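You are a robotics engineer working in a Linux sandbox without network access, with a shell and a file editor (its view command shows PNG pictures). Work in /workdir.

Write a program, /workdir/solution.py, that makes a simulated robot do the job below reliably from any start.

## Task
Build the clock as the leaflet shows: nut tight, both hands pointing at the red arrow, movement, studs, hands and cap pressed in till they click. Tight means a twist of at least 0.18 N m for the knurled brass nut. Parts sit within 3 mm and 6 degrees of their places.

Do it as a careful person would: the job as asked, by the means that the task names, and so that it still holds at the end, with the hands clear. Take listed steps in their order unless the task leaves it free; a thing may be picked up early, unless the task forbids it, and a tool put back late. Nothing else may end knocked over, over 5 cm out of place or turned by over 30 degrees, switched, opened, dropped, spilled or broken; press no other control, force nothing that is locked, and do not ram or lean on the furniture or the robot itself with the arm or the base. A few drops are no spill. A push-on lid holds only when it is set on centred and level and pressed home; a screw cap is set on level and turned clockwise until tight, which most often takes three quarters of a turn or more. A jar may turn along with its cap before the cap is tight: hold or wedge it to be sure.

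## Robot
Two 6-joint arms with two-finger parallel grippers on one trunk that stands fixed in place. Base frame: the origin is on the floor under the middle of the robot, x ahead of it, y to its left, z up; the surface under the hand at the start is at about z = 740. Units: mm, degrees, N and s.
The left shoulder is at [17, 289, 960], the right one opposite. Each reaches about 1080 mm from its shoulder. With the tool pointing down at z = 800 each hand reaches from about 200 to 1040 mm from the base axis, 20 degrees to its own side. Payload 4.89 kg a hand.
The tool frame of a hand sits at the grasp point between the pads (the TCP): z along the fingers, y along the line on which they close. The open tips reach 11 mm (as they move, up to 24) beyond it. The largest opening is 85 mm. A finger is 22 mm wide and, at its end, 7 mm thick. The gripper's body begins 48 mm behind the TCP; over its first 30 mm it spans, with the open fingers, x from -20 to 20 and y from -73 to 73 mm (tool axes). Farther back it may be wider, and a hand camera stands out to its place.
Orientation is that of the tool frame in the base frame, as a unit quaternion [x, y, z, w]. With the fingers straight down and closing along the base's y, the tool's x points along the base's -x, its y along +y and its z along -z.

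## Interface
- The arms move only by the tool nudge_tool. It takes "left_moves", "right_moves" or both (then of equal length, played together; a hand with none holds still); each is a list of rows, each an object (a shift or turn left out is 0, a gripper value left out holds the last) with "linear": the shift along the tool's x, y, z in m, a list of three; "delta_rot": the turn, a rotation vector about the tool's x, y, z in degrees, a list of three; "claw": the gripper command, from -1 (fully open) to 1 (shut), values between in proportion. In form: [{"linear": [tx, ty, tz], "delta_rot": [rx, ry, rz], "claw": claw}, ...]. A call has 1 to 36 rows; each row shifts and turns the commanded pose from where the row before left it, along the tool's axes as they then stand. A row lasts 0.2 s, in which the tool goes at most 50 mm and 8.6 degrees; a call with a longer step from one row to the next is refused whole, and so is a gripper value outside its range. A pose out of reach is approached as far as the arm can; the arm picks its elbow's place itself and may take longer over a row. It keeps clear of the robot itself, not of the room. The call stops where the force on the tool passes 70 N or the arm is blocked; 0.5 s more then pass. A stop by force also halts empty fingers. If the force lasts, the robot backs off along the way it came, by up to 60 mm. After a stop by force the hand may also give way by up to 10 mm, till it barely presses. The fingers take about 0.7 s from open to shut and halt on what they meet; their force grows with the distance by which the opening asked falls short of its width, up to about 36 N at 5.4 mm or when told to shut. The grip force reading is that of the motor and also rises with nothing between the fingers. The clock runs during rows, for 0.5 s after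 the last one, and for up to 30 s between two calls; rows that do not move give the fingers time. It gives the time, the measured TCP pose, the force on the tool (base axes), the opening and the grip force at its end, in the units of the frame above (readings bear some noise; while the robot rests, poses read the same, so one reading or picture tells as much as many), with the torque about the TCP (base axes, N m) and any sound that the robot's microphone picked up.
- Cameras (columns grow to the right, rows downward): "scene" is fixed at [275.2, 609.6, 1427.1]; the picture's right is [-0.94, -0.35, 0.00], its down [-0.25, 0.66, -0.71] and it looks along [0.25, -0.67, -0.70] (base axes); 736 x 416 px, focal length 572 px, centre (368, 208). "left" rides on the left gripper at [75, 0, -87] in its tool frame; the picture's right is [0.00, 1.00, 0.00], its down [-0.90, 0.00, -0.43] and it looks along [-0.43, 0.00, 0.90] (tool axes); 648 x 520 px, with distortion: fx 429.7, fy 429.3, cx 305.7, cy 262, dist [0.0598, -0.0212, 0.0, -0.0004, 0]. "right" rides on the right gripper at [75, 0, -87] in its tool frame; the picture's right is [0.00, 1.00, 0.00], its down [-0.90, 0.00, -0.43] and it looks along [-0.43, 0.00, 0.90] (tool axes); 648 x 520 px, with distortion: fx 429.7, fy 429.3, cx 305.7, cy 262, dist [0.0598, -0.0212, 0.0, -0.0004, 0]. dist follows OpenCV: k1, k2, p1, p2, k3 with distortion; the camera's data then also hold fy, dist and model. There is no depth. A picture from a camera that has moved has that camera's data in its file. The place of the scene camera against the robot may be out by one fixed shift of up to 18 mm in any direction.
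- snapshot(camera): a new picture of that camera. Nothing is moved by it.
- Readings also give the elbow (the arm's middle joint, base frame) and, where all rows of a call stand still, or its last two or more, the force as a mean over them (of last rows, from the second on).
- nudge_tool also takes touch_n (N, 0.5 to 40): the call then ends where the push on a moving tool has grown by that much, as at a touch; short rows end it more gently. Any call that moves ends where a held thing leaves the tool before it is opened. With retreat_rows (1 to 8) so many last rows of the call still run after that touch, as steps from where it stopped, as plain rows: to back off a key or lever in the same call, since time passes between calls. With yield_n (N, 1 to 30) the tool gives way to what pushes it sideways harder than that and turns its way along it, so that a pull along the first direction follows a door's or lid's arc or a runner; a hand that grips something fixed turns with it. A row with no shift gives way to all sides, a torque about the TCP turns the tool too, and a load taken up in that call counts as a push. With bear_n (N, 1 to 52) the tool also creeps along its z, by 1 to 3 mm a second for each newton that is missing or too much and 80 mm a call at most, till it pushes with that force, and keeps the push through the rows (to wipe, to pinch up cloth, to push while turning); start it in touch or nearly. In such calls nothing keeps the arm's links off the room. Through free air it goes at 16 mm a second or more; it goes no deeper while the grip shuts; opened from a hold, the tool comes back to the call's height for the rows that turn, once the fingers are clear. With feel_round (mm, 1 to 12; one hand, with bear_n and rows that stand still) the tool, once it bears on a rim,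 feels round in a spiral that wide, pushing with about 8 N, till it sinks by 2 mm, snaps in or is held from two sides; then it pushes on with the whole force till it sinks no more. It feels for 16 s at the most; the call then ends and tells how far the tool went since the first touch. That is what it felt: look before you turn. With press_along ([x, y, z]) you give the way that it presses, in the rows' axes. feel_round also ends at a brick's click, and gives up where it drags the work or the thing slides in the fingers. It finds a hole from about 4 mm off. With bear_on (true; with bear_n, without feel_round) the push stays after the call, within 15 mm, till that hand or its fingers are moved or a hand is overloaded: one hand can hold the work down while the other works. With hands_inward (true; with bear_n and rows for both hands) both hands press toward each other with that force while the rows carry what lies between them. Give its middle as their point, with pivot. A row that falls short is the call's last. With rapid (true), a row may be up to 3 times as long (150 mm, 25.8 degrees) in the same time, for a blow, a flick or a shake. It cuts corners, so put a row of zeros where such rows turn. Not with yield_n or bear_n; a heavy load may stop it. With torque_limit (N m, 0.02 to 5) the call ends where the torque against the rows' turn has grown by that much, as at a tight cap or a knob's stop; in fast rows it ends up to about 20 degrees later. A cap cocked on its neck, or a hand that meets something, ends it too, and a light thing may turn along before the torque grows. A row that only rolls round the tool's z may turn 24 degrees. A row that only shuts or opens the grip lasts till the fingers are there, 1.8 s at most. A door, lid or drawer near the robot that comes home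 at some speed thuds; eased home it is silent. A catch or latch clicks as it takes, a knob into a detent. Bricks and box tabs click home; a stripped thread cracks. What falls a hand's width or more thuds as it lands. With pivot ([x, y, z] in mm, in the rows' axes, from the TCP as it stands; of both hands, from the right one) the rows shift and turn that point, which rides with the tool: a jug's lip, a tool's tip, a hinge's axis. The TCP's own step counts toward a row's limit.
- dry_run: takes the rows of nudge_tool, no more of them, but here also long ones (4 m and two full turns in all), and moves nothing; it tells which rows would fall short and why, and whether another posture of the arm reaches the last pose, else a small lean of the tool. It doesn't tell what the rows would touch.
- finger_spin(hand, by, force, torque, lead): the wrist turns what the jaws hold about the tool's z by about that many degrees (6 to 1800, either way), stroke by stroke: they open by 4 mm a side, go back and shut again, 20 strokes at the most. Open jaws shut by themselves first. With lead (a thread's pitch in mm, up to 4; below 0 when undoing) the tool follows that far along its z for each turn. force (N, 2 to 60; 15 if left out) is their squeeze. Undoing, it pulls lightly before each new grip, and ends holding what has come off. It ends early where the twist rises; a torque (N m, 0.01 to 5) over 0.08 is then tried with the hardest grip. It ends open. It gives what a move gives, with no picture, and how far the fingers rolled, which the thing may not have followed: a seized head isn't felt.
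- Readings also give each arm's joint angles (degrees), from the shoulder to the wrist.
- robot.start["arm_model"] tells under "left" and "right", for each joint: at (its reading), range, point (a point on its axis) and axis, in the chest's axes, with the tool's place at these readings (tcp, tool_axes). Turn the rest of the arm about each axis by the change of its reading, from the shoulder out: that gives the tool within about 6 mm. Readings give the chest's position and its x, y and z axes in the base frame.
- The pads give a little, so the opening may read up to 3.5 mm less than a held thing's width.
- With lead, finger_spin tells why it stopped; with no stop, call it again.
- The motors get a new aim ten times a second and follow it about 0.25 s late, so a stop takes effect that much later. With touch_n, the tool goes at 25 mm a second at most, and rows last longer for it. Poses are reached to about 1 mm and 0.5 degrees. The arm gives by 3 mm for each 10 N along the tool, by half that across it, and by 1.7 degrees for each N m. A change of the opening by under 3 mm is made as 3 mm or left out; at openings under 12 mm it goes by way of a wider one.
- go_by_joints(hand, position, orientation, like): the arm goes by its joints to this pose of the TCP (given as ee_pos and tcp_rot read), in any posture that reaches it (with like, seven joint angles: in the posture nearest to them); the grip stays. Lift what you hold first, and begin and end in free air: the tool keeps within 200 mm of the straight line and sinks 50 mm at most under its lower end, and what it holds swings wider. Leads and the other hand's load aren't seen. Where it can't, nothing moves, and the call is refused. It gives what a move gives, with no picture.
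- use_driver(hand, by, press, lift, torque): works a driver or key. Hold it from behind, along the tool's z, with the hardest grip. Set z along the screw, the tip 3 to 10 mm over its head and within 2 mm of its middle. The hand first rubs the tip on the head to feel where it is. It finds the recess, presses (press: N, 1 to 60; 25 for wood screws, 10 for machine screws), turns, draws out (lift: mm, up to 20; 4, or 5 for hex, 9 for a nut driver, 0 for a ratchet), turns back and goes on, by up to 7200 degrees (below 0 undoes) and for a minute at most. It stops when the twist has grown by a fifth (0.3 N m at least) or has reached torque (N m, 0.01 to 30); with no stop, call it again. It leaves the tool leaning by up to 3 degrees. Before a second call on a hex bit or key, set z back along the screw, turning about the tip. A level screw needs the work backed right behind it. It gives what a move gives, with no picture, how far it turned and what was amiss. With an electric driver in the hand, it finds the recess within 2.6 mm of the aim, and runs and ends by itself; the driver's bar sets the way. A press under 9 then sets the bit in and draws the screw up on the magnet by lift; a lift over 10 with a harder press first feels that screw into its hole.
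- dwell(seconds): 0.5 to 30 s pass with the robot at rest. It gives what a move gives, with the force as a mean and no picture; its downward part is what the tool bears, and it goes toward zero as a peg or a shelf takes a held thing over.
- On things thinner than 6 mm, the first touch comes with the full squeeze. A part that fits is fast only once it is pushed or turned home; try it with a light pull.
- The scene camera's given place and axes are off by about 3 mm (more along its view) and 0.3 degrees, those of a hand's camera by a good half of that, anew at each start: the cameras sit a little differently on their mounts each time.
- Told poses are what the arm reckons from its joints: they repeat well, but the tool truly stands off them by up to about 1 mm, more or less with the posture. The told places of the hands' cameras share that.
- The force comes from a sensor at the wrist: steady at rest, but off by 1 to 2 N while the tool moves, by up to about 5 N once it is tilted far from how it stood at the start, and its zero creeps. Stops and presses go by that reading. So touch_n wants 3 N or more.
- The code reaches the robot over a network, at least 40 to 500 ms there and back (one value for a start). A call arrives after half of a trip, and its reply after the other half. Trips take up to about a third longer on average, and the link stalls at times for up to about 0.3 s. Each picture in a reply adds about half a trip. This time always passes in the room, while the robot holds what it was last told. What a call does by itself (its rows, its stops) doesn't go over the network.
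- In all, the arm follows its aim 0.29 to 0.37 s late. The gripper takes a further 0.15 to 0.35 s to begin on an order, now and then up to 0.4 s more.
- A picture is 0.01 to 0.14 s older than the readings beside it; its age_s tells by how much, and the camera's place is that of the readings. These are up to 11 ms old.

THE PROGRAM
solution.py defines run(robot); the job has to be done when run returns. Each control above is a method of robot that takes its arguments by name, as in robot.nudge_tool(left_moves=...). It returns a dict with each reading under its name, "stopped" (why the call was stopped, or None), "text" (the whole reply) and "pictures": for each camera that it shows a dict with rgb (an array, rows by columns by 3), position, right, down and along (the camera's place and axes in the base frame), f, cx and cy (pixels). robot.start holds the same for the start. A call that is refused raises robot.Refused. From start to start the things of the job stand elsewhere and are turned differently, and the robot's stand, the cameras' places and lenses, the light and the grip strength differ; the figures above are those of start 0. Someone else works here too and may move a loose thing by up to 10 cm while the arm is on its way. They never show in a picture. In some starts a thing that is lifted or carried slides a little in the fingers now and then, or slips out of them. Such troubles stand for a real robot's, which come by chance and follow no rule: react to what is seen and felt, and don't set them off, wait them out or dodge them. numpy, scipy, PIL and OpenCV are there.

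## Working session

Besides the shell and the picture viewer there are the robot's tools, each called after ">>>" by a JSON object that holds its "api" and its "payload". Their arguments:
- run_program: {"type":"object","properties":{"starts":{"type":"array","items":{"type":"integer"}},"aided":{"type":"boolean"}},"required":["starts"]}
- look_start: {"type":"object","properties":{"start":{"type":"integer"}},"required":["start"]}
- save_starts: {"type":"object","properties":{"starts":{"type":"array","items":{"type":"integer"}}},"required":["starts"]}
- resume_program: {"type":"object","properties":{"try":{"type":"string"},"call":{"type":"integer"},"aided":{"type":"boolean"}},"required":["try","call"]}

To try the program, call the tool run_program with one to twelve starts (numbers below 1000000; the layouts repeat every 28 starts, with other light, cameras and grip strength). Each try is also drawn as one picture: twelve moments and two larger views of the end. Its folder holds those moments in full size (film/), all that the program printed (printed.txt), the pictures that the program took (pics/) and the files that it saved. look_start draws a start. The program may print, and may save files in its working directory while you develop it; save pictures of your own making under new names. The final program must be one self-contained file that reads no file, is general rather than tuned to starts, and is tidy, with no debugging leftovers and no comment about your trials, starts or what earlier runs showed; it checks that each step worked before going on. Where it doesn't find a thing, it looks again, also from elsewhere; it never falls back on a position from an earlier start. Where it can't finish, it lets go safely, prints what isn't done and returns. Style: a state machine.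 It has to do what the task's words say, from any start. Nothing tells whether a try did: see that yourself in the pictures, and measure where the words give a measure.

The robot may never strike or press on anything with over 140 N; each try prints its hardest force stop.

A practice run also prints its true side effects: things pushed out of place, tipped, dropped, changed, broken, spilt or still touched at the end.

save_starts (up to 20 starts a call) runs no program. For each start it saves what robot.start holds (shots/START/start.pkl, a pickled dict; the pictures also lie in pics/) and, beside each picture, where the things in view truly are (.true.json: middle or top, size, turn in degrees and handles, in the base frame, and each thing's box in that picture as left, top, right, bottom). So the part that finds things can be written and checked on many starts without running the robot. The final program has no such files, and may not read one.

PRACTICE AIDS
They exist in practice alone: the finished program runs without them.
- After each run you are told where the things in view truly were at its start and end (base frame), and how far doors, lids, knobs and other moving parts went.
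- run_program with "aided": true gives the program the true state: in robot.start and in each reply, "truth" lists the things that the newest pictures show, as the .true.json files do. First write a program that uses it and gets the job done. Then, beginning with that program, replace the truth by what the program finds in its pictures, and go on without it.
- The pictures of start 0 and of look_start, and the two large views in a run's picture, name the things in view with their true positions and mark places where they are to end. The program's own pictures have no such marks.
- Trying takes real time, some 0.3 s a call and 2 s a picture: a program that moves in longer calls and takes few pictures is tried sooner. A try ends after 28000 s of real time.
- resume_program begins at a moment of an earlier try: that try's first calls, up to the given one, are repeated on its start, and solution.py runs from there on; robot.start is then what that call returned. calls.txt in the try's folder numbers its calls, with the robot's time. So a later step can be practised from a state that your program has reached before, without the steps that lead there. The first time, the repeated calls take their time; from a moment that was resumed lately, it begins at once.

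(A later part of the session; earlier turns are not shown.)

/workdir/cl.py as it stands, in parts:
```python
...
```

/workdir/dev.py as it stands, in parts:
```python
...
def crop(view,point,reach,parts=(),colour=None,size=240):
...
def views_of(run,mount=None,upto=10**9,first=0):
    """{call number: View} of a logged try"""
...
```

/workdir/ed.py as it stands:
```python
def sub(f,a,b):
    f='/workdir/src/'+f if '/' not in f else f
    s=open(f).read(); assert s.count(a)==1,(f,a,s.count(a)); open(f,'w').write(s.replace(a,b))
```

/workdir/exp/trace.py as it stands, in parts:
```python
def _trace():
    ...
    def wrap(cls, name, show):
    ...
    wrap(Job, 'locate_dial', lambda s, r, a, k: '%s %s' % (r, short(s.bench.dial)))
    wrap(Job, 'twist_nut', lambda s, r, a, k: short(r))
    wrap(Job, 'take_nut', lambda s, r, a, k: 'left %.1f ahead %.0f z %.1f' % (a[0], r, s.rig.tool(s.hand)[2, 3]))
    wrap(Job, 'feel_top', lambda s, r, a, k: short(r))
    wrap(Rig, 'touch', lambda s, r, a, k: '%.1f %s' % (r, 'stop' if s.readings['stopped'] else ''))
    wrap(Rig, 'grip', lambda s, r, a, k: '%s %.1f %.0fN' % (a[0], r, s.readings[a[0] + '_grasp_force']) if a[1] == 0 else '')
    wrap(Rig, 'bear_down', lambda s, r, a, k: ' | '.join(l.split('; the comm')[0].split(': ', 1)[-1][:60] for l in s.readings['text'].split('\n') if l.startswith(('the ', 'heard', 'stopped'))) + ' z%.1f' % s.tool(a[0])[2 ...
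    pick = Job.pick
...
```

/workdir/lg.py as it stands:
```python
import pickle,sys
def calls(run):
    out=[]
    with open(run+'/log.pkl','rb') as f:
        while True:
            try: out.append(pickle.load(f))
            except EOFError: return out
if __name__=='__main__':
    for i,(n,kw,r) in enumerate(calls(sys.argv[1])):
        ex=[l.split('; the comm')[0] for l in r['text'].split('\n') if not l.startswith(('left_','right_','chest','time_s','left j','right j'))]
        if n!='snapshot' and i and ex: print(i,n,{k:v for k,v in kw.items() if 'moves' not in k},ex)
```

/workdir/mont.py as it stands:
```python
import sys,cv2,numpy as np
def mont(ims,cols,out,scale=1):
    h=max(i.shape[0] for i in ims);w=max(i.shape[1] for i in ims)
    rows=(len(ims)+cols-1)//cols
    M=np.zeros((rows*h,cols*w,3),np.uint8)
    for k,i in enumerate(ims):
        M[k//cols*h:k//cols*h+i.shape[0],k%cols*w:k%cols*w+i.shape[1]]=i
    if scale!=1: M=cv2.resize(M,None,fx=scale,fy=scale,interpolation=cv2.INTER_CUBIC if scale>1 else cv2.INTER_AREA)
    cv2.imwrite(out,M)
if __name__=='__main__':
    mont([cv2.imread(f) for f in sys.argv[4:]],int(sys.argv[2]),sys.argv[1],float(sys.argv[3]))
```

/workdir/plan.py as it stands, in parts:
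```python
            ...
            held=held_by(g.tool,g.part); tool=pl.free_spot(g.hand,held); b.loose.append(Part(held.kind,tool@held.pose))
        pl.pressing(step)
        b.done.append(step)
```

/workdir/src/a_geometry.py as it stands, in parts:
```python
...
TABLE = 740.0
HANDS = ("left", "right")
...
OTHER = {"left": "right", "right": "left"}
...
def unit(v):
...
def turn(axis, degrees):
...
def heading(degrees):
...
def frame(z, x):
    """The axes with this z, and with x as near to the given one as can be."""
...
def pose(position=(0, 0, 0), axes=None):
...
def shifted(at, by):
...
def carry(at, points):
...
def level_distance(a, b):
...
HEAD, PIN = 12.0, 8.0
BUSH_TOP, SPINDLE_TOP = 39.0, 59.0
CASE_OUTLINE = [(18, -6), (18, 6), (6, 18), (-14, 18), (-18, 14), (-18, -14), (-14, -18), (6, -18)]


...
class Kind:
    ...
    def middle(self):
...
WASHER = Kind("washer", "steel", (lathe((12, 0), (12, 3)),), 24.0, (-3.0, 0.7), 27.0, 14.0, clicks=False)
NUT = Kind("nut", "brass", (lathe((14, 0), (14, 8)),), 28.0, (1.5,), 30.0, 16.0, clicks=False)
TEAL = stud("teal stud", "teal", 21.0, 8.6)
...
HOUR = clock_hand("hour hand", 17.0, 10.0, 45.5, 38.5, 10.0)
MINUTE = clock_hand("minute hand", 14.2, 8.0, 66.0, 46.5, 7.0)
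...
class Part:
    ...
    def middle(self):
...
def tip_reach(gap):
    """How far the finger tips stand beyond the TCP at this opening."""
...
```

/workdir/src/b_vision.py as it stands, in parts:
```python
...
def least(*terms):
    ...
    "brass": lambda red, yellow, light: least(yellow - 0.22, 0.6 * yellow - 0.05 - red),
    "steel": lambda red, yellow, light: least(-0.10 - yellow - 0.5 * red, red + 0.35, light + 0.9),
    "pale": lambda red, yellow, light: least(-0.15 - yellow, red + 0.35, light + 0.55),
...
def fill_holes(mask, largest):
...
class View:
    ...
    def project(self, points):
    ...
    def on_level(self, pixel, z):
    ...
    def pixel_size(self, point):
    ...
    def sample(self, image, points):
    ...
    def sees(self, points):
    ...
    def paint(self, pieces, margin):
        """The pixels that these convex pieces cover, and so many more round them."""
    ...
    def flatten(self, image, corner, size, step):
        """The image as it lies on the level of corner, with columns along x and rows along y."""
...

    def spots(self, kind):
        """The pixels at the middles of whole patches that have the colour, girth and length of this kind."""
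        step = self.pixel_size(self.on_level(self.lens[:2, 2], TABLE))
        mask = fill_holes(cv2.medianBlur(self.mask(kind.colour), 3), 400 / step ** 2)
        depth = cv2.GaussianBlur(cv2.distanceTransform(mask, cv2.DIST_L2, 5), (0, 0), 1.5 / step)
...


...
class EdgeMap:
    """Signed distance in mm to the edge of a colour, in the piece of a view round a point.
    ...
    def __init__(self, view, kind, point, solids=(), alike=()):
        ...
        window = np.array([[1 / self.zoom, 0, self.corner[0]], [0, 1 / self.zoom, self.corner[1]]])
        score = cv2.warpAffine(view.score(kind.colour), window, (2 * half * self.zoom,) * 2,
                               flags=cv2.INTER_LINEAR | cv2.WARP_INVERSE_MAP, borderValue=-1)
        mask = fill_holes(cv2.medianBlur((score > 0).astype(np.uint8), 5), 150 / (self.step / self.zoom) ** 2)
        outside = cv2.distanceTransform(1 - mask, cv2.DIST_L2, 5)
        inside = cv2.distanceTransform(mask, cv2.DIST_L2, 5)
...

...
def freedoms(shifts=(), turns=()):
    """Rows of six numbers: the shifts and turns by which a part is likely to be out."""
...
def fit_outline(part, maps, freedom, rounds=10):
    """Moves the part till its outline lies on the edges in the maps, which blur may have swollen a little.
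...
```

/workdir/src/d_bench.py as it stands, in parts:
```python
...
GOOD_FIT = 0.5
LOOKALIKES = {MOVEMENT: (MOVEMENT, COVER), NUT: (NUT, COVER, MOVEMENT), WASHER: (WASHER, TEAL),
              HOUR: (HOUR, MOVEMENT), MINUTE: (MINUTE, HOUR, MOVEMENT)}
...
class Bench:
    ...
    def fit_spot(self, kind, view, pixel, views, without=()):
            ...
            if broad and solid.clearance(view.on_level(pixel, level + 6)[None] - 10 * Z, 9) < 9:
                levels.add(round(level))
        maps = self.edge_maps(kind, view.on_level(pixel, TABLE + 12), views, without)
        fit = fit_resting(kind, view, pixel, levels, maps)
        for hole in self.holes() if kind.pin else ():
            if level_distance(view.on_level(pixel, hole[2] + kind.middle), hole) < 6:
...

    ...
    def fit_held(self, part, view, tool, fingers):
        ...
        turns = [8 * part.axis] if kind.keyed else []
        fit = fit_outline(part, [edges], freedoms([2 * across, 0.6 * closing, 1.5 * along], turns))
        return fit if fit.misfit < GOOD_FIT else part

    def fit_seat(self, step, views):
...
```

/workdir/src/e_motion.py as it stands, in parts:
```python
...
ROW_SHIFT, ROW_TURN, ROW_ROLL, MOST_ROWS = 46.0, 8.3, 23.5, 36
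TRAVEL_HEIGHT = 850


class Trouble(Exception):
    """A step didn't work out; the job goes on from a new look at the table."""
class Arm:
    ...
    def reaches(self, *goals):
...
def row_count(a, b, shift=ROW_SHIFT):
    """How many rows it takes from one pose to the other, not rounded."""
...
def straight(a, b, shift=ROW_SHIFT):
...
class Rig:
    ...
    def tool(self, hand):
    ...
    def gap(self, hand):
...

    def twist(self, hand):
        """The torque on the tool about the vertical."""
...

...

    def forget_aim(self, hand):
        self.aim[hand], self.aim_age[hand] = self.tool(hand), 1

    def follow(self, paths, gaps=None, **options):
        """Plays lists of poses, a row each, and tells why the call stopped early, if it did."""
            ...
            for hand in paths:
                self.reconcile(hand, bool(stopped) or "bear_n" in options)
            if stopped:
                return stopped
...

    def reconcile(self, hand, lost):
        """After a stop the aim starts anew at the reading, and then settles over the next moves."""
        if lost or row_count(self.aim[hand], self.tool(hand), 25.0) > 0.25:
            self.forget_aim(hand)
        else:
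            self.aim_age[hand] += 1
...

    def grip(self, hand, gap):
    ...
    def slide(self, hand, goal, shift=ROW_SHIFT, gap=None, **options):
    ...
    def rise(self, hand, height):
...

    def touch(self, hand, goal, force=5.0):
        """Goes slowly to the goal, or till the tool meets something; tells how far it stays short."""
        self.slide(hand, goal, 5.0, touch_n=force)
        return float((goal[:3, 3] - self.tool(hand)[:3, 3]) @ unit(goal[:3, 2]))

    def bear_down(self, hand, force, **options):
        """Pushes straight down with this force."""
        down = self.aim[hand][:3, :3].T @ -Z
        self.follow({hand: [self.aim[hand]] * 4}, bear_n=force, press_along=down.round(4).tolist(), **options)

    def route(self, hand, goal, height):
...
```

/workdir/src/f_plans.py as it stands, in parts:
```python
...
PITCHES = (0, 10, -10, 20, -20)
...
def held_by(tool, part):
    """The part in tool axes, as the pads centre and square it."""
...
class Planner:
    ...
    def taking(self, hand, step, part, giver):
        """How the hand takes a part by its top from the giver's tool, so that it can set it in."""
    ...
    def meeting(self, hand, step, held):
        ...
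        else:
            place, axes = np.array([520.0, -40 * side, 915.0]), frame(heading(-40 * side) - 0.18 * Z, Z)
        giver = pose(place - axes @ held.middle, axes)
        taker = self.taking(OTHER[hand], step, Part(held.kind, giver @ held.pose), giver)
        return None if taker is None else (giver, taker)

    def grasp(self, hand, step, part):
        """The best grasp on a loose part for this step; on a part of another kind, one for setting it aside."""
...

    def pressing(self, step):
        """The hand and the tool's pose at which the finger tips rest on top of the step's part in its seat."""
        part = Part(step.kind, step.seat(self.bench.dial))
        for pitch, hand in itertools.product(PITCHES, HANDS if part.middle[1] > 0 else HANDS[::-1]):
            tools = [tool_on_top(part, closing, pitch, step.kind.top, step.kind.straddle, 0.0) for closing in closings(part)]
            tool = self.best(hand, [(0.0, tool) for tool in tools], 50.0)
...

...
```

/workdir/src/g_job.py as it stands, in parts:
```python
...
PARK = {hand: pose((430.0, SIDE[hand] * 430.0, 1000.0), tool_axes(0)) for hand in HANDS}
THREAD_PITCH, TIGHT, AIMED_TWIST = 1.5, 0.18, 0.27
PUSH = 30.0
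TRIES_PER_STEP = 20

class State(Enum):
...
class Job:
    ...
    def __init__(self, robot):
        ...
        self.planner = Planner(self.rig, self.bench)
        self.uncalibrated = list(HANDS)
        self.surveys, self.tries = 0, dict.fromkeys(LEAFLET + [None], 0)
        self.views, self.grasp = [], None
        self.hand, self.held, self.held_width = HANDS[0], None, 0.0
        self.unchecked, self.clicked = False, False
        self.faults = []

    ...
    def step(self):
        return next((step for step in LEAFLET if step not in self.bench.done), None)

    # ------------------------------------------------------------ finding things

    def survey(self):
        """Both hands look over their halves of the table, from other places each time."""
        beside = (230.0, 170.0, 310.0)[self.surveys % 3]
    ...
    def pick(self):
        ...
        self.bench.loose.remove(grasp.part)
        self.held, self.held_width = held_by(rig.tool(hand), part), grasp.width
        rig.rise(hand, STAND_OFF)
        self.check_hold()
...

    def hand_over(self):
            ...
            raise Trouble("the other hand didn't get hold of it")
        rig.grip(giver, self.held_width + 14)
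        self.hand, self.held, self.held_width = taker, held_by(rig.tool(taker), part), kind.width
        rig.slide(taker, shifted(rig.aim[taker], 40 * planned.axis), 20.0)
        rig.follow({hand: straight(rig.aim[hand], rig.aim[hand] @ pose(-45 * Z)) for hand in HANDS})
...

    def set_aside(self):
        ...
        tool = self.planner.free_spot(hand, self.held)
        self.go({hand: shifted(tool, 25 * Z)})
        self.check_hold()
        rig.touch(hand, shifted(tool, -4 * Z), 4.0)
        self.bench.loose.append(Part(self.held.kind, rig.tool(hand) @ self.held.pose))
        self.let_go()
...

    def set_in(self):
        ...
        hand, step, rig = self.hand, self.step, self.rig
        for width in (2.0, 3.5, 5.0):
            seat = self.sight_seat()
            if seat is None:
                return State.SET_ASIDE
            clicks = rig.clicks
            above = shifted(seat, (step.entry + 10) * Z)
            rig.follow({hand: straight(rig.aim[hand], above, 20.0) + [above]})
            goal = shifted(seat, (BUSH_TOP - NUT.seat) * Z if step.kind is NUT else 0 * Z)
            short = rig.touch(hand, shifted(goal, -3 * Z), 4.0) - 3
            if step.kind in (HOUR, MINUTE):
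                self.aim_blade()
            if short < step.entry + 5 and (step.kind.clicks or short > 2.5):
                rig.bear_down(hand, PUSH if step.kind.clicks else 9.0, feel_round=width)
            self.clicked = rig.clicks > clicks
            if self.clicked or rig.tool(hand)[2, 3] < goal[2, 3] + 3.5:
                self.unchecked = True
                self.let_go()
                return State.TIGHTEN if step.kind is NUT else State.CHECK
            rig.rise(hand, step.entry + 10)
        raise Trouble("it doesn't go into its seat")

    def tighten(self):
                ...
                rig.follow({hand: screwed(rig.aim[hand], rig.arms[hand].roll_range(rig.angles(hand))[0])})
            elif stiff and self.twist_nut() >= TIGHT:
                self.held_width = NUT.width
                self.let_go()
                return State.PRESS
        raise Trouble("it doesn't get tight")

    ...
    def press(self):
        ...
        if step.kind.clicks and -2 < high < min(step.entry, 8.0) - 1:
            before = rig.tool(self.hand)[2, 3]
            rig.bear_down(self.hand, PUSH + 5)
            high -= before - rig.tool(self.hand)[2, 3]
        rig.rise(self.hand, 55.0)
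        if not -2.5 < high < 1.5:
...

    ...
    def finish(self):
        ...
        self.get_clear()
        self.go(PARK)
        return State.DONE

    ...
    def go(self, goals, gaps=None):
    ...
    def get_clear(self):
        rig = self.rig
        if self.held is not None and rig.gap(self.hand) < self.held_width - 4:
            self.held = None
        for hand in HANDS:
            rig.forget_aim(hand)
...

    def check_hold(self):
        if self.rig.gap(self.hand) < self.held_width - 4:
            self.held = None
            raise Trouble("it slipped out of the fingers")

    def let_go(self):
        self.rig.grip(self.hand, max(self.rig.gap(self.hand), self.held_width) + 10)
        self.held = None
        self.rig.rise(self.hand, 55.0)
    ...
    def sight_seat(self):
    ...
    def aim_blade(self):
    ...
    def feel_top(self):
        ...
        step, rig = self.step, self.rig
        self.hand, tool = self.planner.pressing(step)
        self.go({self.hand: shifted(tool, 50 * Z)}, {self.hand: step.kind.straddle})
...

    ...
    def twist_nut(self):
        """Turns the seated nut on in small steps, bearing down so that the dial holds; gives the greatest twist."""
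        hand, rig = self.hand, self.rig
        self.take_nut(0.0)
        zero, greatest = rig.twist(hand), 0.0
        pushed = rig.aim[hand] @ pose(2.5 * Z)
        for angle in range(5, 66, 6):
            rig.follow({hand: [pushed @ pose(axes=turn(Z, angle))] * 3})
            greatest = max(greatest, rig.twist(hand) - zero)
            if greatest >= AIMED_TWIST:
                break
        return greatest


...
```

```bash
cd /workdir; cat > t.py <<'E'
from dev import *
run='runs/023_start2'
V=views_of(run,pickle.load(open(run+'/mount.pkl','rb')),600,520)
ims=[]
for i in (527,530,534,552,555,559):
    v=V[i]; ims.append(crop(v,carry(v.tool,[0,0,30]),60,colour='dark',size=420))
mont(ims,3,'v/m.png',1)
E
python3 t.py;  python3 cl.py 023_start2 549 558 right
```

```text
549 r 1 sum [0 0 0] [0. 0. 0.] {} -> [ 685.4 -237.2  781.5] rot [-179.8    0.   180. ] F [ 2.  -0.1  0.2] g 14.4 q [134.4  90.    4.7] None
550 r 3 sum [  0.   0. -45.] [0. 0. 0.] {} -> [ 685.6 -236.9  826.2] rot [-179.8    0.   180. ] F [ 1.9 -0.1 -0.4] g 14.4 q [129.   90.    4.7] None
551 r 8 sum [-19.3 247.  -30.7] [-0.   0.  -4.7] {} -> [696.5  10.6 857. ] rot [175.3  -0.1 180. ] F [ 1.8 -0.4 -1.2] g 14.4 q [114.2  90.   19.3] None
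553 r 4 sum [  0.8 -45.   22.4] [ 0.  -0.  -0.2] {} -> [699.7 -34.5 835.1] rot [175.3  -0.1 180. ] F [ 1.2 -0.1 -0.8] g 14.4 q [119.  90.  16.] None
554 r 6 sum [ 0.1  0.  25.6] [ 0. -0. -0.] {'touch_n': 4.0} -> [699.9 -34.3 822.3] rot [175.3  -0.1 180. ] F [ 1.5  0.3 -0.9] g 14.4 q [120.3  90.   16. ] stopped in row 5 (right hand): the force on the tool changed by as muc
556 r 4 sum [0. 0. 0.] [0. 0. 0.] {'bear_n': 30.0, 'press_along': [-0.002, -0.0001, 1.0], 'feel_round': 2.0} -> [698.7 -36.4 811.3] rot [ 175.2    0.9 -178.6] F [1.6 0.1 1. ] g 14.4 q [124.2  89.   15.5] stopped in row 4 (right hand): it sank and bears again, or is held fro
557 r 1 sum [0 0 0] [0. 0. 0.] {} -> [698.7 -36.3 811.3] rot [ 175.2    0.9 -178.6] F [ 1.4  0.4 -0.5] g 24.4 q [124.1  89.   15.5] None
558 r 3 sum [ -0.9   1.3 -55. ] [0. 0. 0.] {} -> [698.7 -36.3 866.1] rot [ 175.2    0.9 -178.6] F [ 1.7  0.2 -0.8] g 24.4 q [118.1  89.   15.5] None
```

View /workdir/v/m.png

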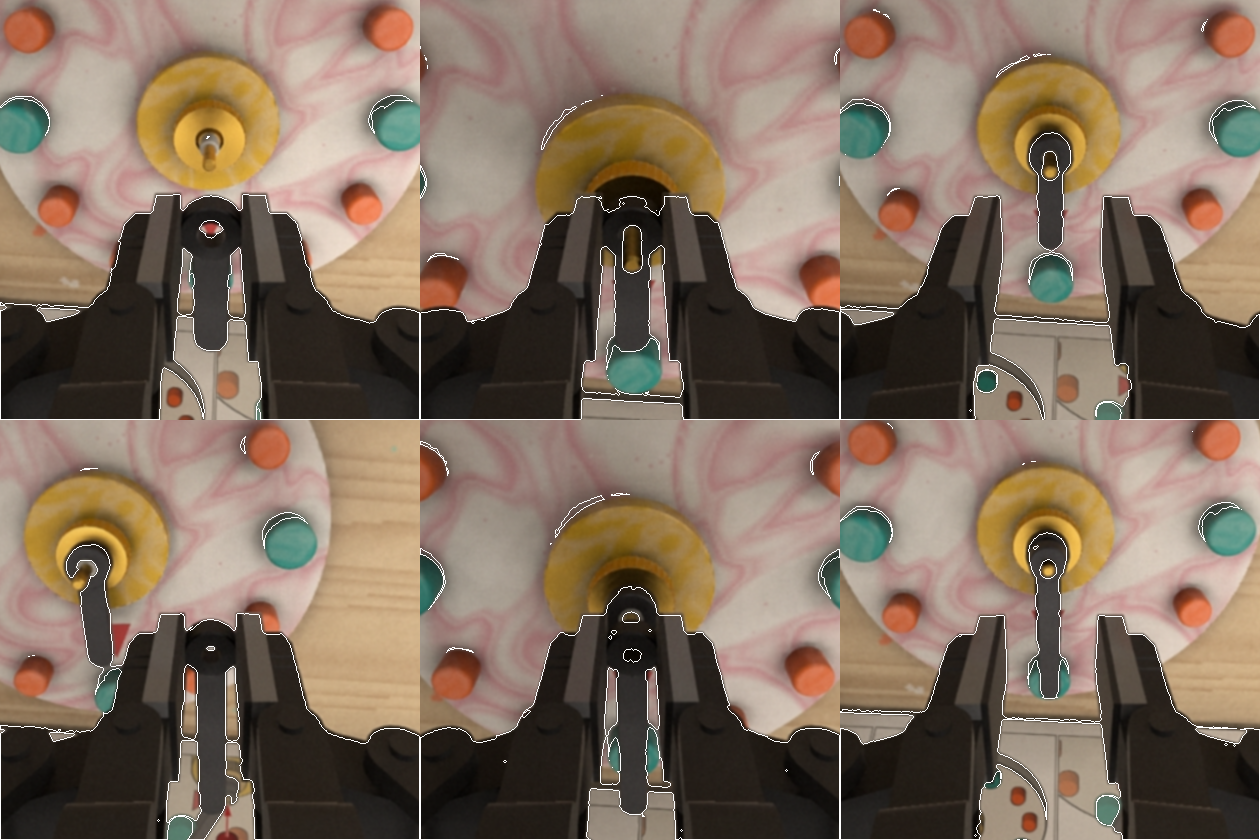

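```bash
cd /workdir; grep "locate_dial\|bear_down" runs/023_start2/notes.txt | tail -14 | cut -c1-110; python3 - <<'E'
from lg import calls
L=calls('runs/023_start2')
for i in (528,531,539,553,554,556,558,572,574):
    print(i,[(t['name'],t['centre'],t['yaw'],t['tilt']) for t in L[i][2].get('truth') or [] if 'dial' in t['name'] or 'hand' in t['name'] or 'movem' in t['name']])
E
```

```text
[509]    locate_dial True [699.9 -34.3 740.1] b5.1
[512]    bear_down [-0.1, -0.3, -5.8] | snap | it sank and bears again, or is held from two sides z781.7
[515]    locate_dial True [699.8 -34.  740.1] b5.0
[527]    locate_dial True [699.8 -34.3 740.3] b5.2
[531]    bear_down [-0.3, 0.0, 0.0] z804.6
[534]    locate_dial True [699.9 -34.1 740.2] b5.1
[536]    locate_dial True [699.7 -34.2 740.2] b5.2
[539]    bear_down snap z810.1
[552]    locate_dial True [699.7 -34.2 740.2] b5.3
[556]    bear_down [-1.7, -2.2, -1.1] | snap | it sank and bears again, or is held from two sides z811.3
[559]    locate_dial True [698.8 -35.8 740.2] b5.1
[571]    locate_dial True [698.7 -35.8 740.1] b5.1
[574]    bear_down [0.6, 0.1, -1.1] | snap | it sank and bears again, or is held from two sides z819.4
[577]    locate_dial True [698.4 -35.6 740.3] b5.1
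528 [('marbled clock dial', [700.0, -35.0, 748.0], -85.0, 0), ('clock movement', [700.0, -35.0, 773.0], -85.0, 0)]
531 [('marbled clock dial', [700.0, -34.0, 748.0], -85.0, 0), ('clock movement', [700.0, -34.0, 773.0], -85.0, 0)]
539 [('marbled clock dial', [700.0, -34.0, 748.0], -85.0, 0), ('clock movement', [700.0, -34.0, 773.0], -85.0, 0)]
553 [('marbled clock dial', [700.0, -34.0, 748.0], -85.0, 0), ('clock movement', [700.0, -34.0, 773.0], -85.0, 0)]
554 [('marbled clock dial', [700.0, -34.0, 748.0], -85.0, 0), ('clock movement', [700.0, -34.0, 773.0], -85.0, 0)]
556 [('marbled clock dial', [699.0, -36.0, 748.0], -85.0, 0), ('clock movement', [699.0, -36.0, 773.0], -85.0, 0)]
558 [('marbled clock dial', [699.0, -36.0, 748.0], -85.0, 0), ('clock movement', [699.0, -36.0, 773.0], -85.0, 0)]
572 [('marbled clock dial', [699.0, -36.0, 748.0], -85.0, 0), ('clock movement', [699.0, -36.0, 773.0], -85.0, 0)]
574 [('marbled clock dial', [699.0, -36.0, 748.0], -85.0, 0), ('clock movement', [699.0, -36.0, 773.0], -85.0, 0)]
```

```bash
cd /workdir; cat > e1.py <<'E'
from ed import sub
sub('b_vision.py','''least(-0.10 - yellow - 0.5 * red, red + 0.35, light + 0.9),''','''least(-0.10 - yellow - 0.5 * red, 0.35 - np.abs(red)),''')
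sub('b_vision.py','''    def spots(self, kind):
        """The pixels at the middles of whole patches that have the colour, girth and length of this kind."""
        step = self.pixel_size(self.on_level(self.lens[:2, 2], TABLE))
''','''    def washers(self, centre, reach):
        """Places of washers on the level of centre, the clearest first. They mirror all, so only their rims tell."""
        step = max(0.4, 0.8 * self.pixel_size(centre))
        corner, size, half = centre - reach * (X + Y), (int(2 * reach / step),) * 2, int(14 / step)
        along_y, along_x = np.gradient(self.flatten(np.log(self.rgb + 4.0), corner, size, step), step, axis=(0, 1))
        edges = ((along_x + 1j * along_y) ** 2).sum(2)
        edges /= np.abs(edges) + 0.03 ** 2
        rows, columns = np.mgrid[-half:half + 1, -half:half + 1] * step
        rims = []
        for radius in (WASHER.radius, WASHER_BORE / 2):
            ring = np.exp(-((np.hypot(rows, columns) - radius) / 0.7) ** 2)
            ring = ring / ring.sum() * np.exp(2j * np.arctan2(rows, columns))
            rims.append(cv2.filter2D(edges.real, -1, ring.real) + cv2.filter2D(edges.imag, -1, ring.imag))
        match = (rims[0] + rims[1]) * (least(*rims) > 0.35)
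        peaks = np.argwhere((match > 0) & (match >= cv2.dilate(match, np.ones((half, half)))))
        face = np.array([radius * heading(a) for radius in (7.0, 10.3) for a in range(0, 360, 20)])
        places = [corner + step * np.r_[column, row, 0] for row, column in sorted(peaks, key=lambda at: -match[tuple(at)])]
        return [place for place in places if (self.sample(self.score("steel"), place + face) > 0).mean() > 0.8]

    def spots(self, kind):
        """The pixels at the middles of whole patches that have the colour, girth and length of this kind."""
        centre = self.on_level(self.lens[:2, 2], TABLE + 12)
        step = self.pixel_size(centre)
        if kind is WASHER:
            yield from (self.project(place) for place in self.washers(centre, 380 * step) if self.sees(place))
            return
''')
sub('b_vision.py','''        score = cv2.warpAffine(view.score(kind.colour), window, (2 * half * self.zoom,) * 2,
                               flags=cv2.INTER_LINEAR | cv2.WARP_INVERSE_MAP, borderValue=-1)
        mask = fill_holes(cv2.medianBlur((score > 0).astype(np.uint8), 5), 150 / (self.step / self.zoom) ** 2)
''','''        if kind is WASHER:
            top = point + kind.middle * Z
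            score = view.paint([place - kind.top * Z + kind.points for place in view.washers(top, reach)[:1]], 0) - 0.6
        else:
            score = view.score(kind.colour)
        score, clear = (cv2.warpAffine(np.float32(image), window, (2 * half * self.zoom,) * 2, borderValue=-1,
                                       flags=cv2.INTER_LINEAR | cv2.WARP_INVERSE_MAP) for image in (score, view.clear))
        mask = cv2.medianBlur((score > 0).astype(np.uint8), 5)
        mask |= fill_holes(mask & (clear > 0.5), 150 / (self.step / self.zoom) ** 2)
''')
sub('a_geometry.py','''BUSH_TOP, SPINDLE_TOP = 39.0, 59.0
''','''BUSH_TOP, SPINDLE_TOP = 39.0, 59.0
WASHER_BORE = 10.4
''')
sub('d_bench.py','''WASHER: (WASHER, TEAL),''','''WASHER: (WASHER, HOUR, MINUTE),''')
E
python3 e1.py; cat > t.py <<'E'
from dev import *
for run in ('023_start1','023_start2','023_start0','023_start7'):
    V=views_of('runs/'+run,pickle.load(open('runs/'+run+'/mount.pkl','rb')),165)
    for i,v in V.items():
        tr=[t for t in v.truth or [] if 'washer' in t['name']]
        if tr and v.sees(np.array(tr[0]['centre'])[None])[0] and (run=='023_start1' and (i<8 or i>106) or 66<i<86 or i in(4,5)):
            c=np.array(tr[0]['centre'])+1.5*Z
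            t=time.time()
            if c[2]<765:
                S=[v.on_level(p,c[2]) for p in v.spots(WASHER)]
                print(run[9:],i,'z%.0f'%c[2],'%.2f'%(time.time()-t),[(p-c)[:2].round(1).tolist() for p in S])
            else:
                p=Part(WASHER,pose(c-3*Z+[1,1,0])); f=fit_outline(p,[EdgeMap(v,WASHER,p.middle)],freedoms([2*X,2*Y,0.3*Z]))
                print(run[9:],i,'held',(f.middle+1.5*Z-c).round(1),'%.2f'%f.misfit)
E
python3 t.py
```

```text
1 3 z760 1.07 [[0.8, -0.3], [101.8, -34.6]]
1 6 z760 0.89 [[0.7, 0.2], [222.8, 61.8], [155.6, -20.2]]
1 108 z760 0.55 [[1.0, 0.0]]
1 110 z760 0.54 [[0.8, 0.5]]
1 113 z760 0.90 [[1.0, 0.1], [101.4, -34.3], [-69.2, 205.0]]
1 116 z760 1.03 [[1.2, -0.1], [184.3, -31.6], [157.6, -38.7], [156.2, -9.9]]
1 119 z760 0.93 [[0.5, -0.0], [360.7, 36.3], [468.9, -28.3]]
1 121 z760 0.93 [[0.4, -0.7], [217.6, 188.3], [84.8, 238.8]]
1 123 z760 0.62 [[1.5, 0.3]]
1 125 z760 0.53 [[1.2, 0.3]]
1 127 z760 0.54 [[1.0, 0.3]]
1 133 held [ 0.9  0.1 -0. ] 0.00
1 141 z758 1.07 [[1.2, 1.2], [226.6, -200.2]]
1 144 z758 0.88 [[0.4, 1.3], [347.8, -104.9], [280.3, -187.2], [308.4, -213.9]]
1 149 z758 0.92 [[1.0, 0.9], [342.8, 22.6], [234.4, -106.7]]
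1 151 z758 0.93 [[0.5, 0.2]]
1 152 z758 0.88 [[0.7, 0.4], [226.4, -200.6]]
1 154 z758 0.93 [[0.1, 1.6]]
1 155 z758 0.92 [[0.4, 1.4], [372.7, -46.3], [280.0, -195.2]]
1 160 z758 0.94 [[1.6, 1.1], [342.7, 22.8]]
2 68 z760 0.56 [[-0.1, -0.5]]
2 70 z760 0.57 [[-0.7, 0.6]]
2 72 z760 0.53 [[-0.6, 0.2]]
2 78 held [-0.7  0.5 -0. ] 0.00
2 84 held [-1.   0.5 -0. ] 0.01
0 75 z760 0.64 [[0.5, 0.6]]
0 77 z760 0.65 [[0.4, 0.3]]
0 79 z760 0.49 [[0.1, 0.4]]
0 85 held [-0.3  0.6 -0. ] 0.00
7 68 z760 0.53 [[0.6, 1.0]]
7 70 z760 0.48 [[0.8, 1.0]]
7 76 held [-0.3  0.9 -0. ] 0.00
7 82 held [-0.3  0.6 -0. ] 0.01
```

```bash
cd /workdir; cat > e1.py <<'E'
from ed import sub
# facing handover
sub('f_plans.py','''frame(heading(-40 * side) - 0.18 * Z, Z)
        giver = pose(place - axes @ held.middle, axes)
        taker = self.taking(OTHER[hand], step, Part(held.kind, giver @ held.pose), giver)
        return None if taker is None else (giver, taker)
''','''frame(heading(-40 * side) - 0.18 * Z, -Z)
        giver = pose(place - axes @ held.middle, axes)
        taker = self.taking(OTHER[hand], step, Part(held.kind, giver @ held.pose), giver)
        return (giver, taker) if taker is not None and self.rig.arms[hand].reaches(giver) else None
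''')
sub('f_plans.py','''    def pressing(self, step):
        """The hand and the tool's pose at which the finger tips rest on top of the step's part in its seat."""
        part = Part(step.kind, step.seat(self.bench.dial))
        for pitch, hand in itertools.product(PITCHES, HANDS if part.middle[1] > 0 else HANDS[::-1]):
''','''    def pressing(self, step, first_hand):
        """The hand and the tool's pose at which the finger tips rest on top of the step's part in its seat."""
        part = Part(step.kind, step.seat(self.bench.dial))
        for pitch, hand in itertools.product(PITCHES, (first_hand, OTHER[first_hand])):
''')
sub('g_job.py','self.planner.pressing(step)','self.planner.pressing(step, self.hand)')
# rig
sub('e_motion.py','''    def forget_aim(self, hand):
        self.aim[hand], self.aim_age[hand] = self.tool(hand), 1
''','''    def forget_aim(self, hand, age=0):
        self.aim[hand], self.aim_age[hand] = self.tool(hand), age
''')
sub('e_motion.py','''                self.reconcile(hand, bool(stopped) or "bear_n" in options)
''','''                self.reconcile(hand, bool(stopped), "bear_n" in options)
''')
sub('e_motion.py','''    def reconcile(self, hand, lost):
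        """After a stop the aim starts anew at the reading, and then settles over the next moves."""
        if lost or row_count(self.aim[hand], self.tool(hand), 25.0) > 0.25:
            self.forget_aim(hand)
''','''    def reconcile(self, hand, stopped, crept):
        """After a stop the aim starts anew at the reading, and then settles over the next moves."""
        if stopped or crept or row_count(self.aim[hand], self.tool(hand), 25.0) > 0.25:
            self.forget_aim(hand, int(stopped))
''')
sub('e_motion.py','''    def touch(self, hand, goal, force=5.0):
        """Goes slowly to the goal, or till the tool meets something; tells how far it stays short."""
        self.slide(hand, goal, 5.0, touch_n=force)
        return float((goal[:3, 3] - self.tool(hand)[:3, 3]) @ unit(goal[:3, 2]))

    def bear_down(self, hand, force, **options):
        """Pushes straight down with this force."""
        down = self.aim[hand][:3, :3].T @ -Z
        self.follow({hand: [self.aim[hand]] * 4}, bear_n=force, press_along=down.round(4).tolist(), **options)
''','''    def touch(self, hand, goal, force=5.0, shift=5.0):
        """Goes slowly to the goal, or till the tool meets something; tells how far it stays short."""
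        self.slide(hand, goal, shift, touch_n=force)
        return float((goal[:3, 3] - self.tool(hand)[:3, 3]) @ unit(goal[:3, 2]))

    def push(self, hand, force):
        """Pushes straight down till the force is reached, and eases off."""
        self.touch(hand, shifted(self.aim[hand], -(ARM_GIVE * force + 6) * Z), force, 1.5)

    def feel_in(self, hand, force, width):
        """Feels round for the hole under the held part, and pushes it in with this force."""
        down = self.aim[hand][:3, :3].T @ -Z
        self.follow({hand: [self.aim[hand]] * 4}, bear_n=force, press_along=down.round(4).tolist(), feel_round=width)
''')
sub('e_motion.py','''TRAVEL_HEIGHT = 850
''','''TRAVEL_HEIGHT = 850
ARM_GIVE = 0.65     # mm for each newton
''')
# job
sub('g_job.py','''        for width in (2.0, 3.5, 5.0):
            seat = self.sight_seat()
            if seat is None:
                return State.SET_ASIDE
            clicks = rig.clicks
            above = shifted(seat, (step.entry + 10) * Z)
            rig.follow({hand: straight(rig.aim[hand], above, 20.0) + [above]})
            goal = shifted(seat, (BUSH_TOP - NUT.seat) * Z if step.kind is NUT else 0 * Z)
            short = rig.touch(hand, shifted(goal, -3 * Z), 4.0) - 3
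            if step.kind in (HOUR, MINUTE):
                self.aim_blade()
            if short < step.entry + 5 and (step.kind.clicks or short > 2.5):
                rig.bear_down(hand, PUSH if step.kind.clicks else 9.0, feel_round=width)
            self.clicked = rig.clicks > clicks
            if self.clicked or rig.tool(hand)[2, 3] < goal[2, 3] + 3.5:
                self.unchecked = True
                self.let_go()
                return State.TIGHTEN if step.kind is NUT else State.CHECK
            rig.rise(hand, step.entry + 10)
        raise Trouble("it doesn't go into its seat")
''','''        kind, self.clicks_before = step.kind, rig.clicks
        for width in (2.0, 3.5, 5.0):
            seat = self.sight_seat()
            if seat is None:
                return State.SET_ASIDE
            above = shifted(seat, (step.entry + 8) * Z)
            rig.follow({hand: straight(rig.aim[hand], above, 20.0) + [above]})
            self.check_hold()
            proud = max(0.0, tip_reach(kind.width) - self.held.pose[2, 3]) if kind is WASHER else 0.0
            goal = shifted(seat, (BUSH_TOP - NUT.seat if kind is NUT else proud) * Z)
            rig.touch(hand, shifted(goal, -6 * Z), 7.0, 2.5)
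            self.check_hold()
            if kind in (HOUR, MINUTE):
                self.aim_blade()
            if 2.5 < rig.height_over(hand, goal) < step.entry + 5:
                rig.feel_in(hand, PUSH if kind.clicks else 9.0, width)
            if kind.clicks and not self.clicked and rig.height_over(hand, goal) < 4:
                rig.push(hand, PUSH)
            if self.clicked or rig.height_over(hand, goal) < 3.5:
                self.unchecked = True
                self.let_go()
                return State.TIGHTEN if kind is NUT else State.CHECK
            rig.rise(hand, step.entry + 10)
        raise Trouble("it doesn't go into its seat")
''')
sub('e_motion.py','''    def twist(self, hand):''','''    def height_over(self, hand, goal):
        return self.tool(hand)[2, 3] - goal[2, 3]

    def twist(self, hand):''')
sub('g_job.py','''        self.hand, self.held, self.held_width = HANDS[0], None, 0.0
        self.unchecked, self.clicked = False, False
''','''        self.hand, self.held, self.held_gap = HANDS[0], None, 0.0
        self.unchecked, self.clicks_before = False, 0
''')
sub('g_job.py','''if step not in self.bench.done), None)
''','''if step not in self.bench.done), None)

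    @property
    def clicked(self):
        return self.rig.clicks > self.clicks_before
''')
sub('g_job.py','''        self.held, self.held_width = held_by(rig.tool(hand), part), grasp.width
''','''        self.held, self.held_gap = held_by(rig.tool(hand), part), rig.gap(hand)
''')
sub('g_job.py','''        rig.grip(giver, self.held_width + 14)
        self.hand, self.held, self.held_width = taker, held_by(rig.tool(taker), part), kind.width
''','''        rig.grip(giver, self.held_gap + 14)
        self.hand, self.held, self.held_gap = taker, held_by(rig.tool(taker), part), rig.gap(taker)
''')
sub('g_job.py','''        self.go({hand: shifted(tool, 25 * Z)})
        self.check_hold()
        rig.touch(hand, shifted(tool, -4 * Z), 4.0)
''','''        self.go({hand: shifted(tool, 40 * Z)})
        self.check_hold()
        rig.touch(hand, shifted(tool, -6 * Z), 4.0, 4.0)
''')
sub('g_job.py','''            elif stiff and self.twist_nut() >= TIGHT:
                self.held_width = NUT.width
                self.let_go()
''','''            elif stiff and self.twist_nut():
                self.let_go()
''')
sub('g_job.py','''            before = rig.tool(self.hand)[2, 3]
            rig.bear_down(self.hand, PUSH + 5)
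            high -= before - rig.tool(self.hand)[2, 3]
''','''            before = rig.tool(self.hand)
            rig.push(self.hand, PUSH + 6)
            high += rig.height_over(self.hand, before)
''')
sub('g_job.py','''        if self.held is not None and rig.gap(self.hand) < self.held_width - 4:
            self.held = None
''','''        self.held_gap = rig.gap(self.hand)
        if self.held_gap < EMPTY_GAP:
            self.held = None
''')
sub('g_job.py','''        if self.rig.gap(self.hand) < self.held_width - 4:
            self.held = None
            raise Trouble("it slipped out of the fingers")

    def let_go(self):
        self.rig.grip(self.hand, max(self.rig.gap(self.hand), self.held_width) + 10)
''','''        if self.rig.gap(self.hand) < EMPTY_GAP:
            raise Trouble("it slipped out of the fingers")
        if abs(self.rig.gap(self.hand) - self.held_gap) > 1.5:
            raise Trouble("it has shifted in the fingers")

    def let_go(self):
        self.rig.grip(self.hand, max(self.rig.gap(self.hand), self.held.kind.width if self.held else 0) + 10)
''')
sub('g_job.py','''        """Turns the seated nut on in small steps, bearing down so that the dial holds; gives the greatest twist."""
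        hand, rig = self.hand, self.rig
        self.take_nut(0.0)
        zero, greatest = rig.twist(hand), 0.0
        pushed = rig.aim[hand] @ pose(2.5 * Z)
        for angle in range(5, 66, 6):
            rig.follow({hand: [pushed @ pose(axes=turn(Z, angle))] * 3})
            greatest = max(greatest, rig.twist(hand) - zero)
            if greatest >= AIMED_TWIST:
                break
        return greatest
''','''        """Turns the seated nut on in small steps, bearing down so that the dial holds; tells whether it is tight."""
        hand, rig = self.hand, self.rig
        self.take_nut(0.0)
        rig.slide(hand, rig.aim[hand] @ pose(2.5 * Z))
        zero = rig.twist(hand)
        slowly = [rig.aim[hand] @ pose(axes=turn(Z, angle)) for angle in range(2, 73, 2)]
        tight = bool(rig.follow({hand: slowly}, torque_limit=TIGHT + 0.02))
        for _ in range(10):
            rig.follow({hand: [rig.aim[hand] @ pose(axes=turn(Z, 4))] * 3})
            tight = tight or rig.twist(hand) - zero > TIGHT
            if rig.twist(hand) - zero > AIMED_TWIST:
                break
        return tight
''')
sub('g_job.py','''PUSH = 30.0
''','''PUSH = 28.0
EMPTY_GAP = 1.3
''')
sub('g_job.py','''        self.go(PARK)
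        return State.DONE''','''        self.go(self.home)
        return State.DONE''')
sub('g_job.py','''        self.uncalibrated = list(HANDS)
''','''        self.home, self.uncalibrated = dict(self.rig.aim), list(HANDS)
''')
# in-hand fit
sub('d_bench.py','''        fit = fit_outline(part, [edges], freedoms([2 * across, 0.6 * closing, 1.5 * along], turns))
        return fit if fit.misfit < GOOD_FIT else part
''','''        fits = [fit_outline(Part(kind, shifted(part.pose, slid * along)), [edges],
                            freedoms([1.0 * across, 0.6 * closing, 1.5 * along], turns)) for slid in (0, 5, -5, 10)]
        fit = min(fits, key=lambda fit: fit.misfit + 0.01 * np.linalg.norm(fit.middle - part.middle))
        return fit if fit.misfit < GOOD_FIT else part
''')
sub('d_bench.py','''                levels.add(round(level))
''','''                levels.add(round(level))
        if not kind.pin and level_distance(view.on_level(pixel, TABLE + kind.seat + kind.middle), self.dial[:3, 3]) < 12:
            levels.add(TABLE + kind.seat + 1)
''')
sub('/workdir/exp/trace.py','''wrap(Rig, 'bear_down',''','''wrap(Rig, 'feel_in',''')
sub('/workdir/exp/trace.py',''''%.1f %s' % (r, 'stop' if s.readings['stopped'] else ''))''',''''%.0fN %.1f %s%s' % (a[2] if len(a) > 2 else 5, r, 'stop' if s.readings['stopped'] else '', ''.join(' ' + l for l in s.readings['text'].split('\\n') if l.startswith('heard'))))''')
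sub('/workdir/exp/trace.py',''''twist_nut', lambda s, r, a, k: short(r))''',''''twist_nut', lambda s, r, a, k: '%s %.2f' % (r, s.rig.twist(s.hand)))''')
sub('/workdir/plan.py','pl.pressing(step)',"pl.pressing(step,'left')")
E
python3 e1.py; grep -n "held_width\|bear_down" src/*; python3 plan.py 023_start0 023_start7 2>&1 | cut -c1-200
```

```text
023_start0 t 29.1 cov(690,268,5 t0 m0.09 d1) mov(723,137,18 t90 m0.23 d2) tea(488,-286,10 t0 m0.08 d1) tea(583,138,20 t0 m0.09 d1) tea(583,-178,20 t0 m0.10 d0) tea(454,75,10 t0 m0.12 d1) ora(435,-141,
   movement left PASS_ON c15 o46 lean0 movement [705. 137. 758.] t90 0.1s [True, True]
   cover left SET_IN c0 o67 lean0 cover [690. 268. 745.] t0 0.1s [True, True]
   washer right SET_IN c0 o34 lean0 washer [ 709. -290.  759.] t0 0.1s [True, True]
   nut right SET_IN c0 o38 lean0 nut [ 403. -306.  744.] t0 0.1s [True, True]
   teal stud at 12 o'clock right SET_IN c0 o31 lean0 teal stud [ 583. -178.  764.] t0 0.2s [True, True]
   teal stud at 3 o'clock left SET_IN c0 o31 lean0 teal stud [583. 138. 764.] t0 0.2s [True, True]
   teal stud at 6 o'clock left SET_IN c0 o31 lean0 teal stud [454.  75. 754.] t0 0.1s [True, True]
   teal stud at 9 o'clock right SET_IN c0 o31 lean0 teal stud [ 488. -286.  754.] t0 0.1s [True, True]
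   orange stud at 1 o'clock right SET_IN c0 o26 lean0 orange stud [ 583. -220.  764.] t0 0.1s [True, True]
   orange stud at 2 o'clock right SET_IN c0 o26 lean0 orange stud [ 541. -220.  764.] t0 0.1s [True, True]
   orange stud at 4 o'clock left PASS_ON c20 o15 lean2 orange stud [624. 189. 748.] t92 0.1s [True, True]
   orange stud at 5 o'clock left PASS_ON c17 o18 lean2 orange stud [498. 141. 748.] t92 0.1s [True, True]
   orange stud at 7 o'clock right PASS_ON c15 o16 lean0 orange stud [ 435. -141.  746.] t180 0.3s [True, True]
   orange stud at 8 o'clock left PASS_ON c16 o21 lean2 orange stud [472. 229. 748.] t92 0.2s [True, True]
   orange stud at 10 o'clock left PASS_ON c17 o21 lean2 orange stud [555. 290. 748.] t92 0.2s [True, True]
   orange stud at 11 o'clock right SET_ASIDE c50 o27 lean0 orange stud [ 615. -256.  748.] t92 0.2s [True, True]
   orange stud at 11 o'clock right PASS_ON c15 o21 lean2 orange stud [ 460. -280.  748.] t92 0.1s [True, True]
   hour hand right SET_IN c0 o27 lean0 hour hand [ 665. -195.  760.] t0 0.0s [True, True]
   minute hand right SET_IN c0 o24 lean0 minute hand [ 672. -239.  759.] t0 0.0s [True, True]
   cap right SET_IN c1 o26 lean0 cap [ 678. -348.  747.] t0 0.2s [True, True]
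023_start7 t 25.2 cov(778,255,5 t0 m0.08 d0) mov(763,147,27 t0 m0.16 d2) tea(683,-177,29 t180 m0.06 d9 WRONG t0) tea(547,132,10 t0 m0.06 d1) tea(674,156,29 t180 m0.08 d9 WRONG t0) tea(565,-321,10 t0 m
   movement left SET_IN c0 o19 lean0 movement [764. 149. 749.] t0 0.1s [True, True]
   cover left SET_IN c0 o67 lean0 cover [778. 255. 745.] t0 0.1s [True, True]
   washer right SET_IN c0 o34 lean0 washer [ 784. -287.  759.] t0 0.1s [True, True]
   nut right SET_IN c0 o38 lean0 nut [ 791. -379.  744.] t0 0.1s [True, True]
   teal stud at 12 o'clock left SET_IN c0 o31 lean0 teal stud [547. 132. 754.] t0 0.1s [True, True]
   teal stud at 3 o'clock right SET_IN c0 o31 lean0 teal stud [ 565. -321.  754.] t0 0.1s [True, True]
   teal stud at 6 o'clock right PASS_ON c15 o19 lean0 teal stud [ 683. -177.  765.] t180 0.1s [True, True]
   teal stud at 9 o'clock left PASS_ON c15 o19 lean0 teal stud [674. 156. 765.] t180 0.1s [True, True]
   orange stud at 1 o'clock right SET_IN c0 o26 lean0 orange stud [ 682. -220.  764.] t0 0.1s [True, True]
   orange stud at 2 o'clock left SET_IN c0 o26 lean0 orange stud [674. 198. 764.] t0 0.1s [True, True]
   orange stud at 4 o'clock left SET_IN c0 o26 lean0 orange stud [676. 240. 764.] t0 0.1s [True, True]
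   orange stud at 5 o'clock right PASS_ON c20 o15 lean2 orange stud [ 586. -171.  748.] t92 0.1s [True, True]
   orange stud at 7 o'clock left PASS_ON c17 o21 lean2 orange stud [646. 272. 748.] t92 0.3s [True, True]
   orange stud at 8 o'clock right PASS_ON c15 o16 lean0 orange stud [ 659. -342.  746.] t180 0.4s [True, True]
   orange stud at 10 o'clock right PASS_ON c15 o16 lean0 orange stud [ 693. -394.  746.] t180 0.3s [True, True]
   orange stud at 11 o'clock NONE
   hour hand right SET_IN c0 o27 lean0 hour hand [ 756. -184.  759.] t0 0.0s [True, True]
   minute hand right SET_IN c0 o24 lean0 minute hand [ 756. -230.  759.] t0 0.0s [True, True]
   cap NONE
```

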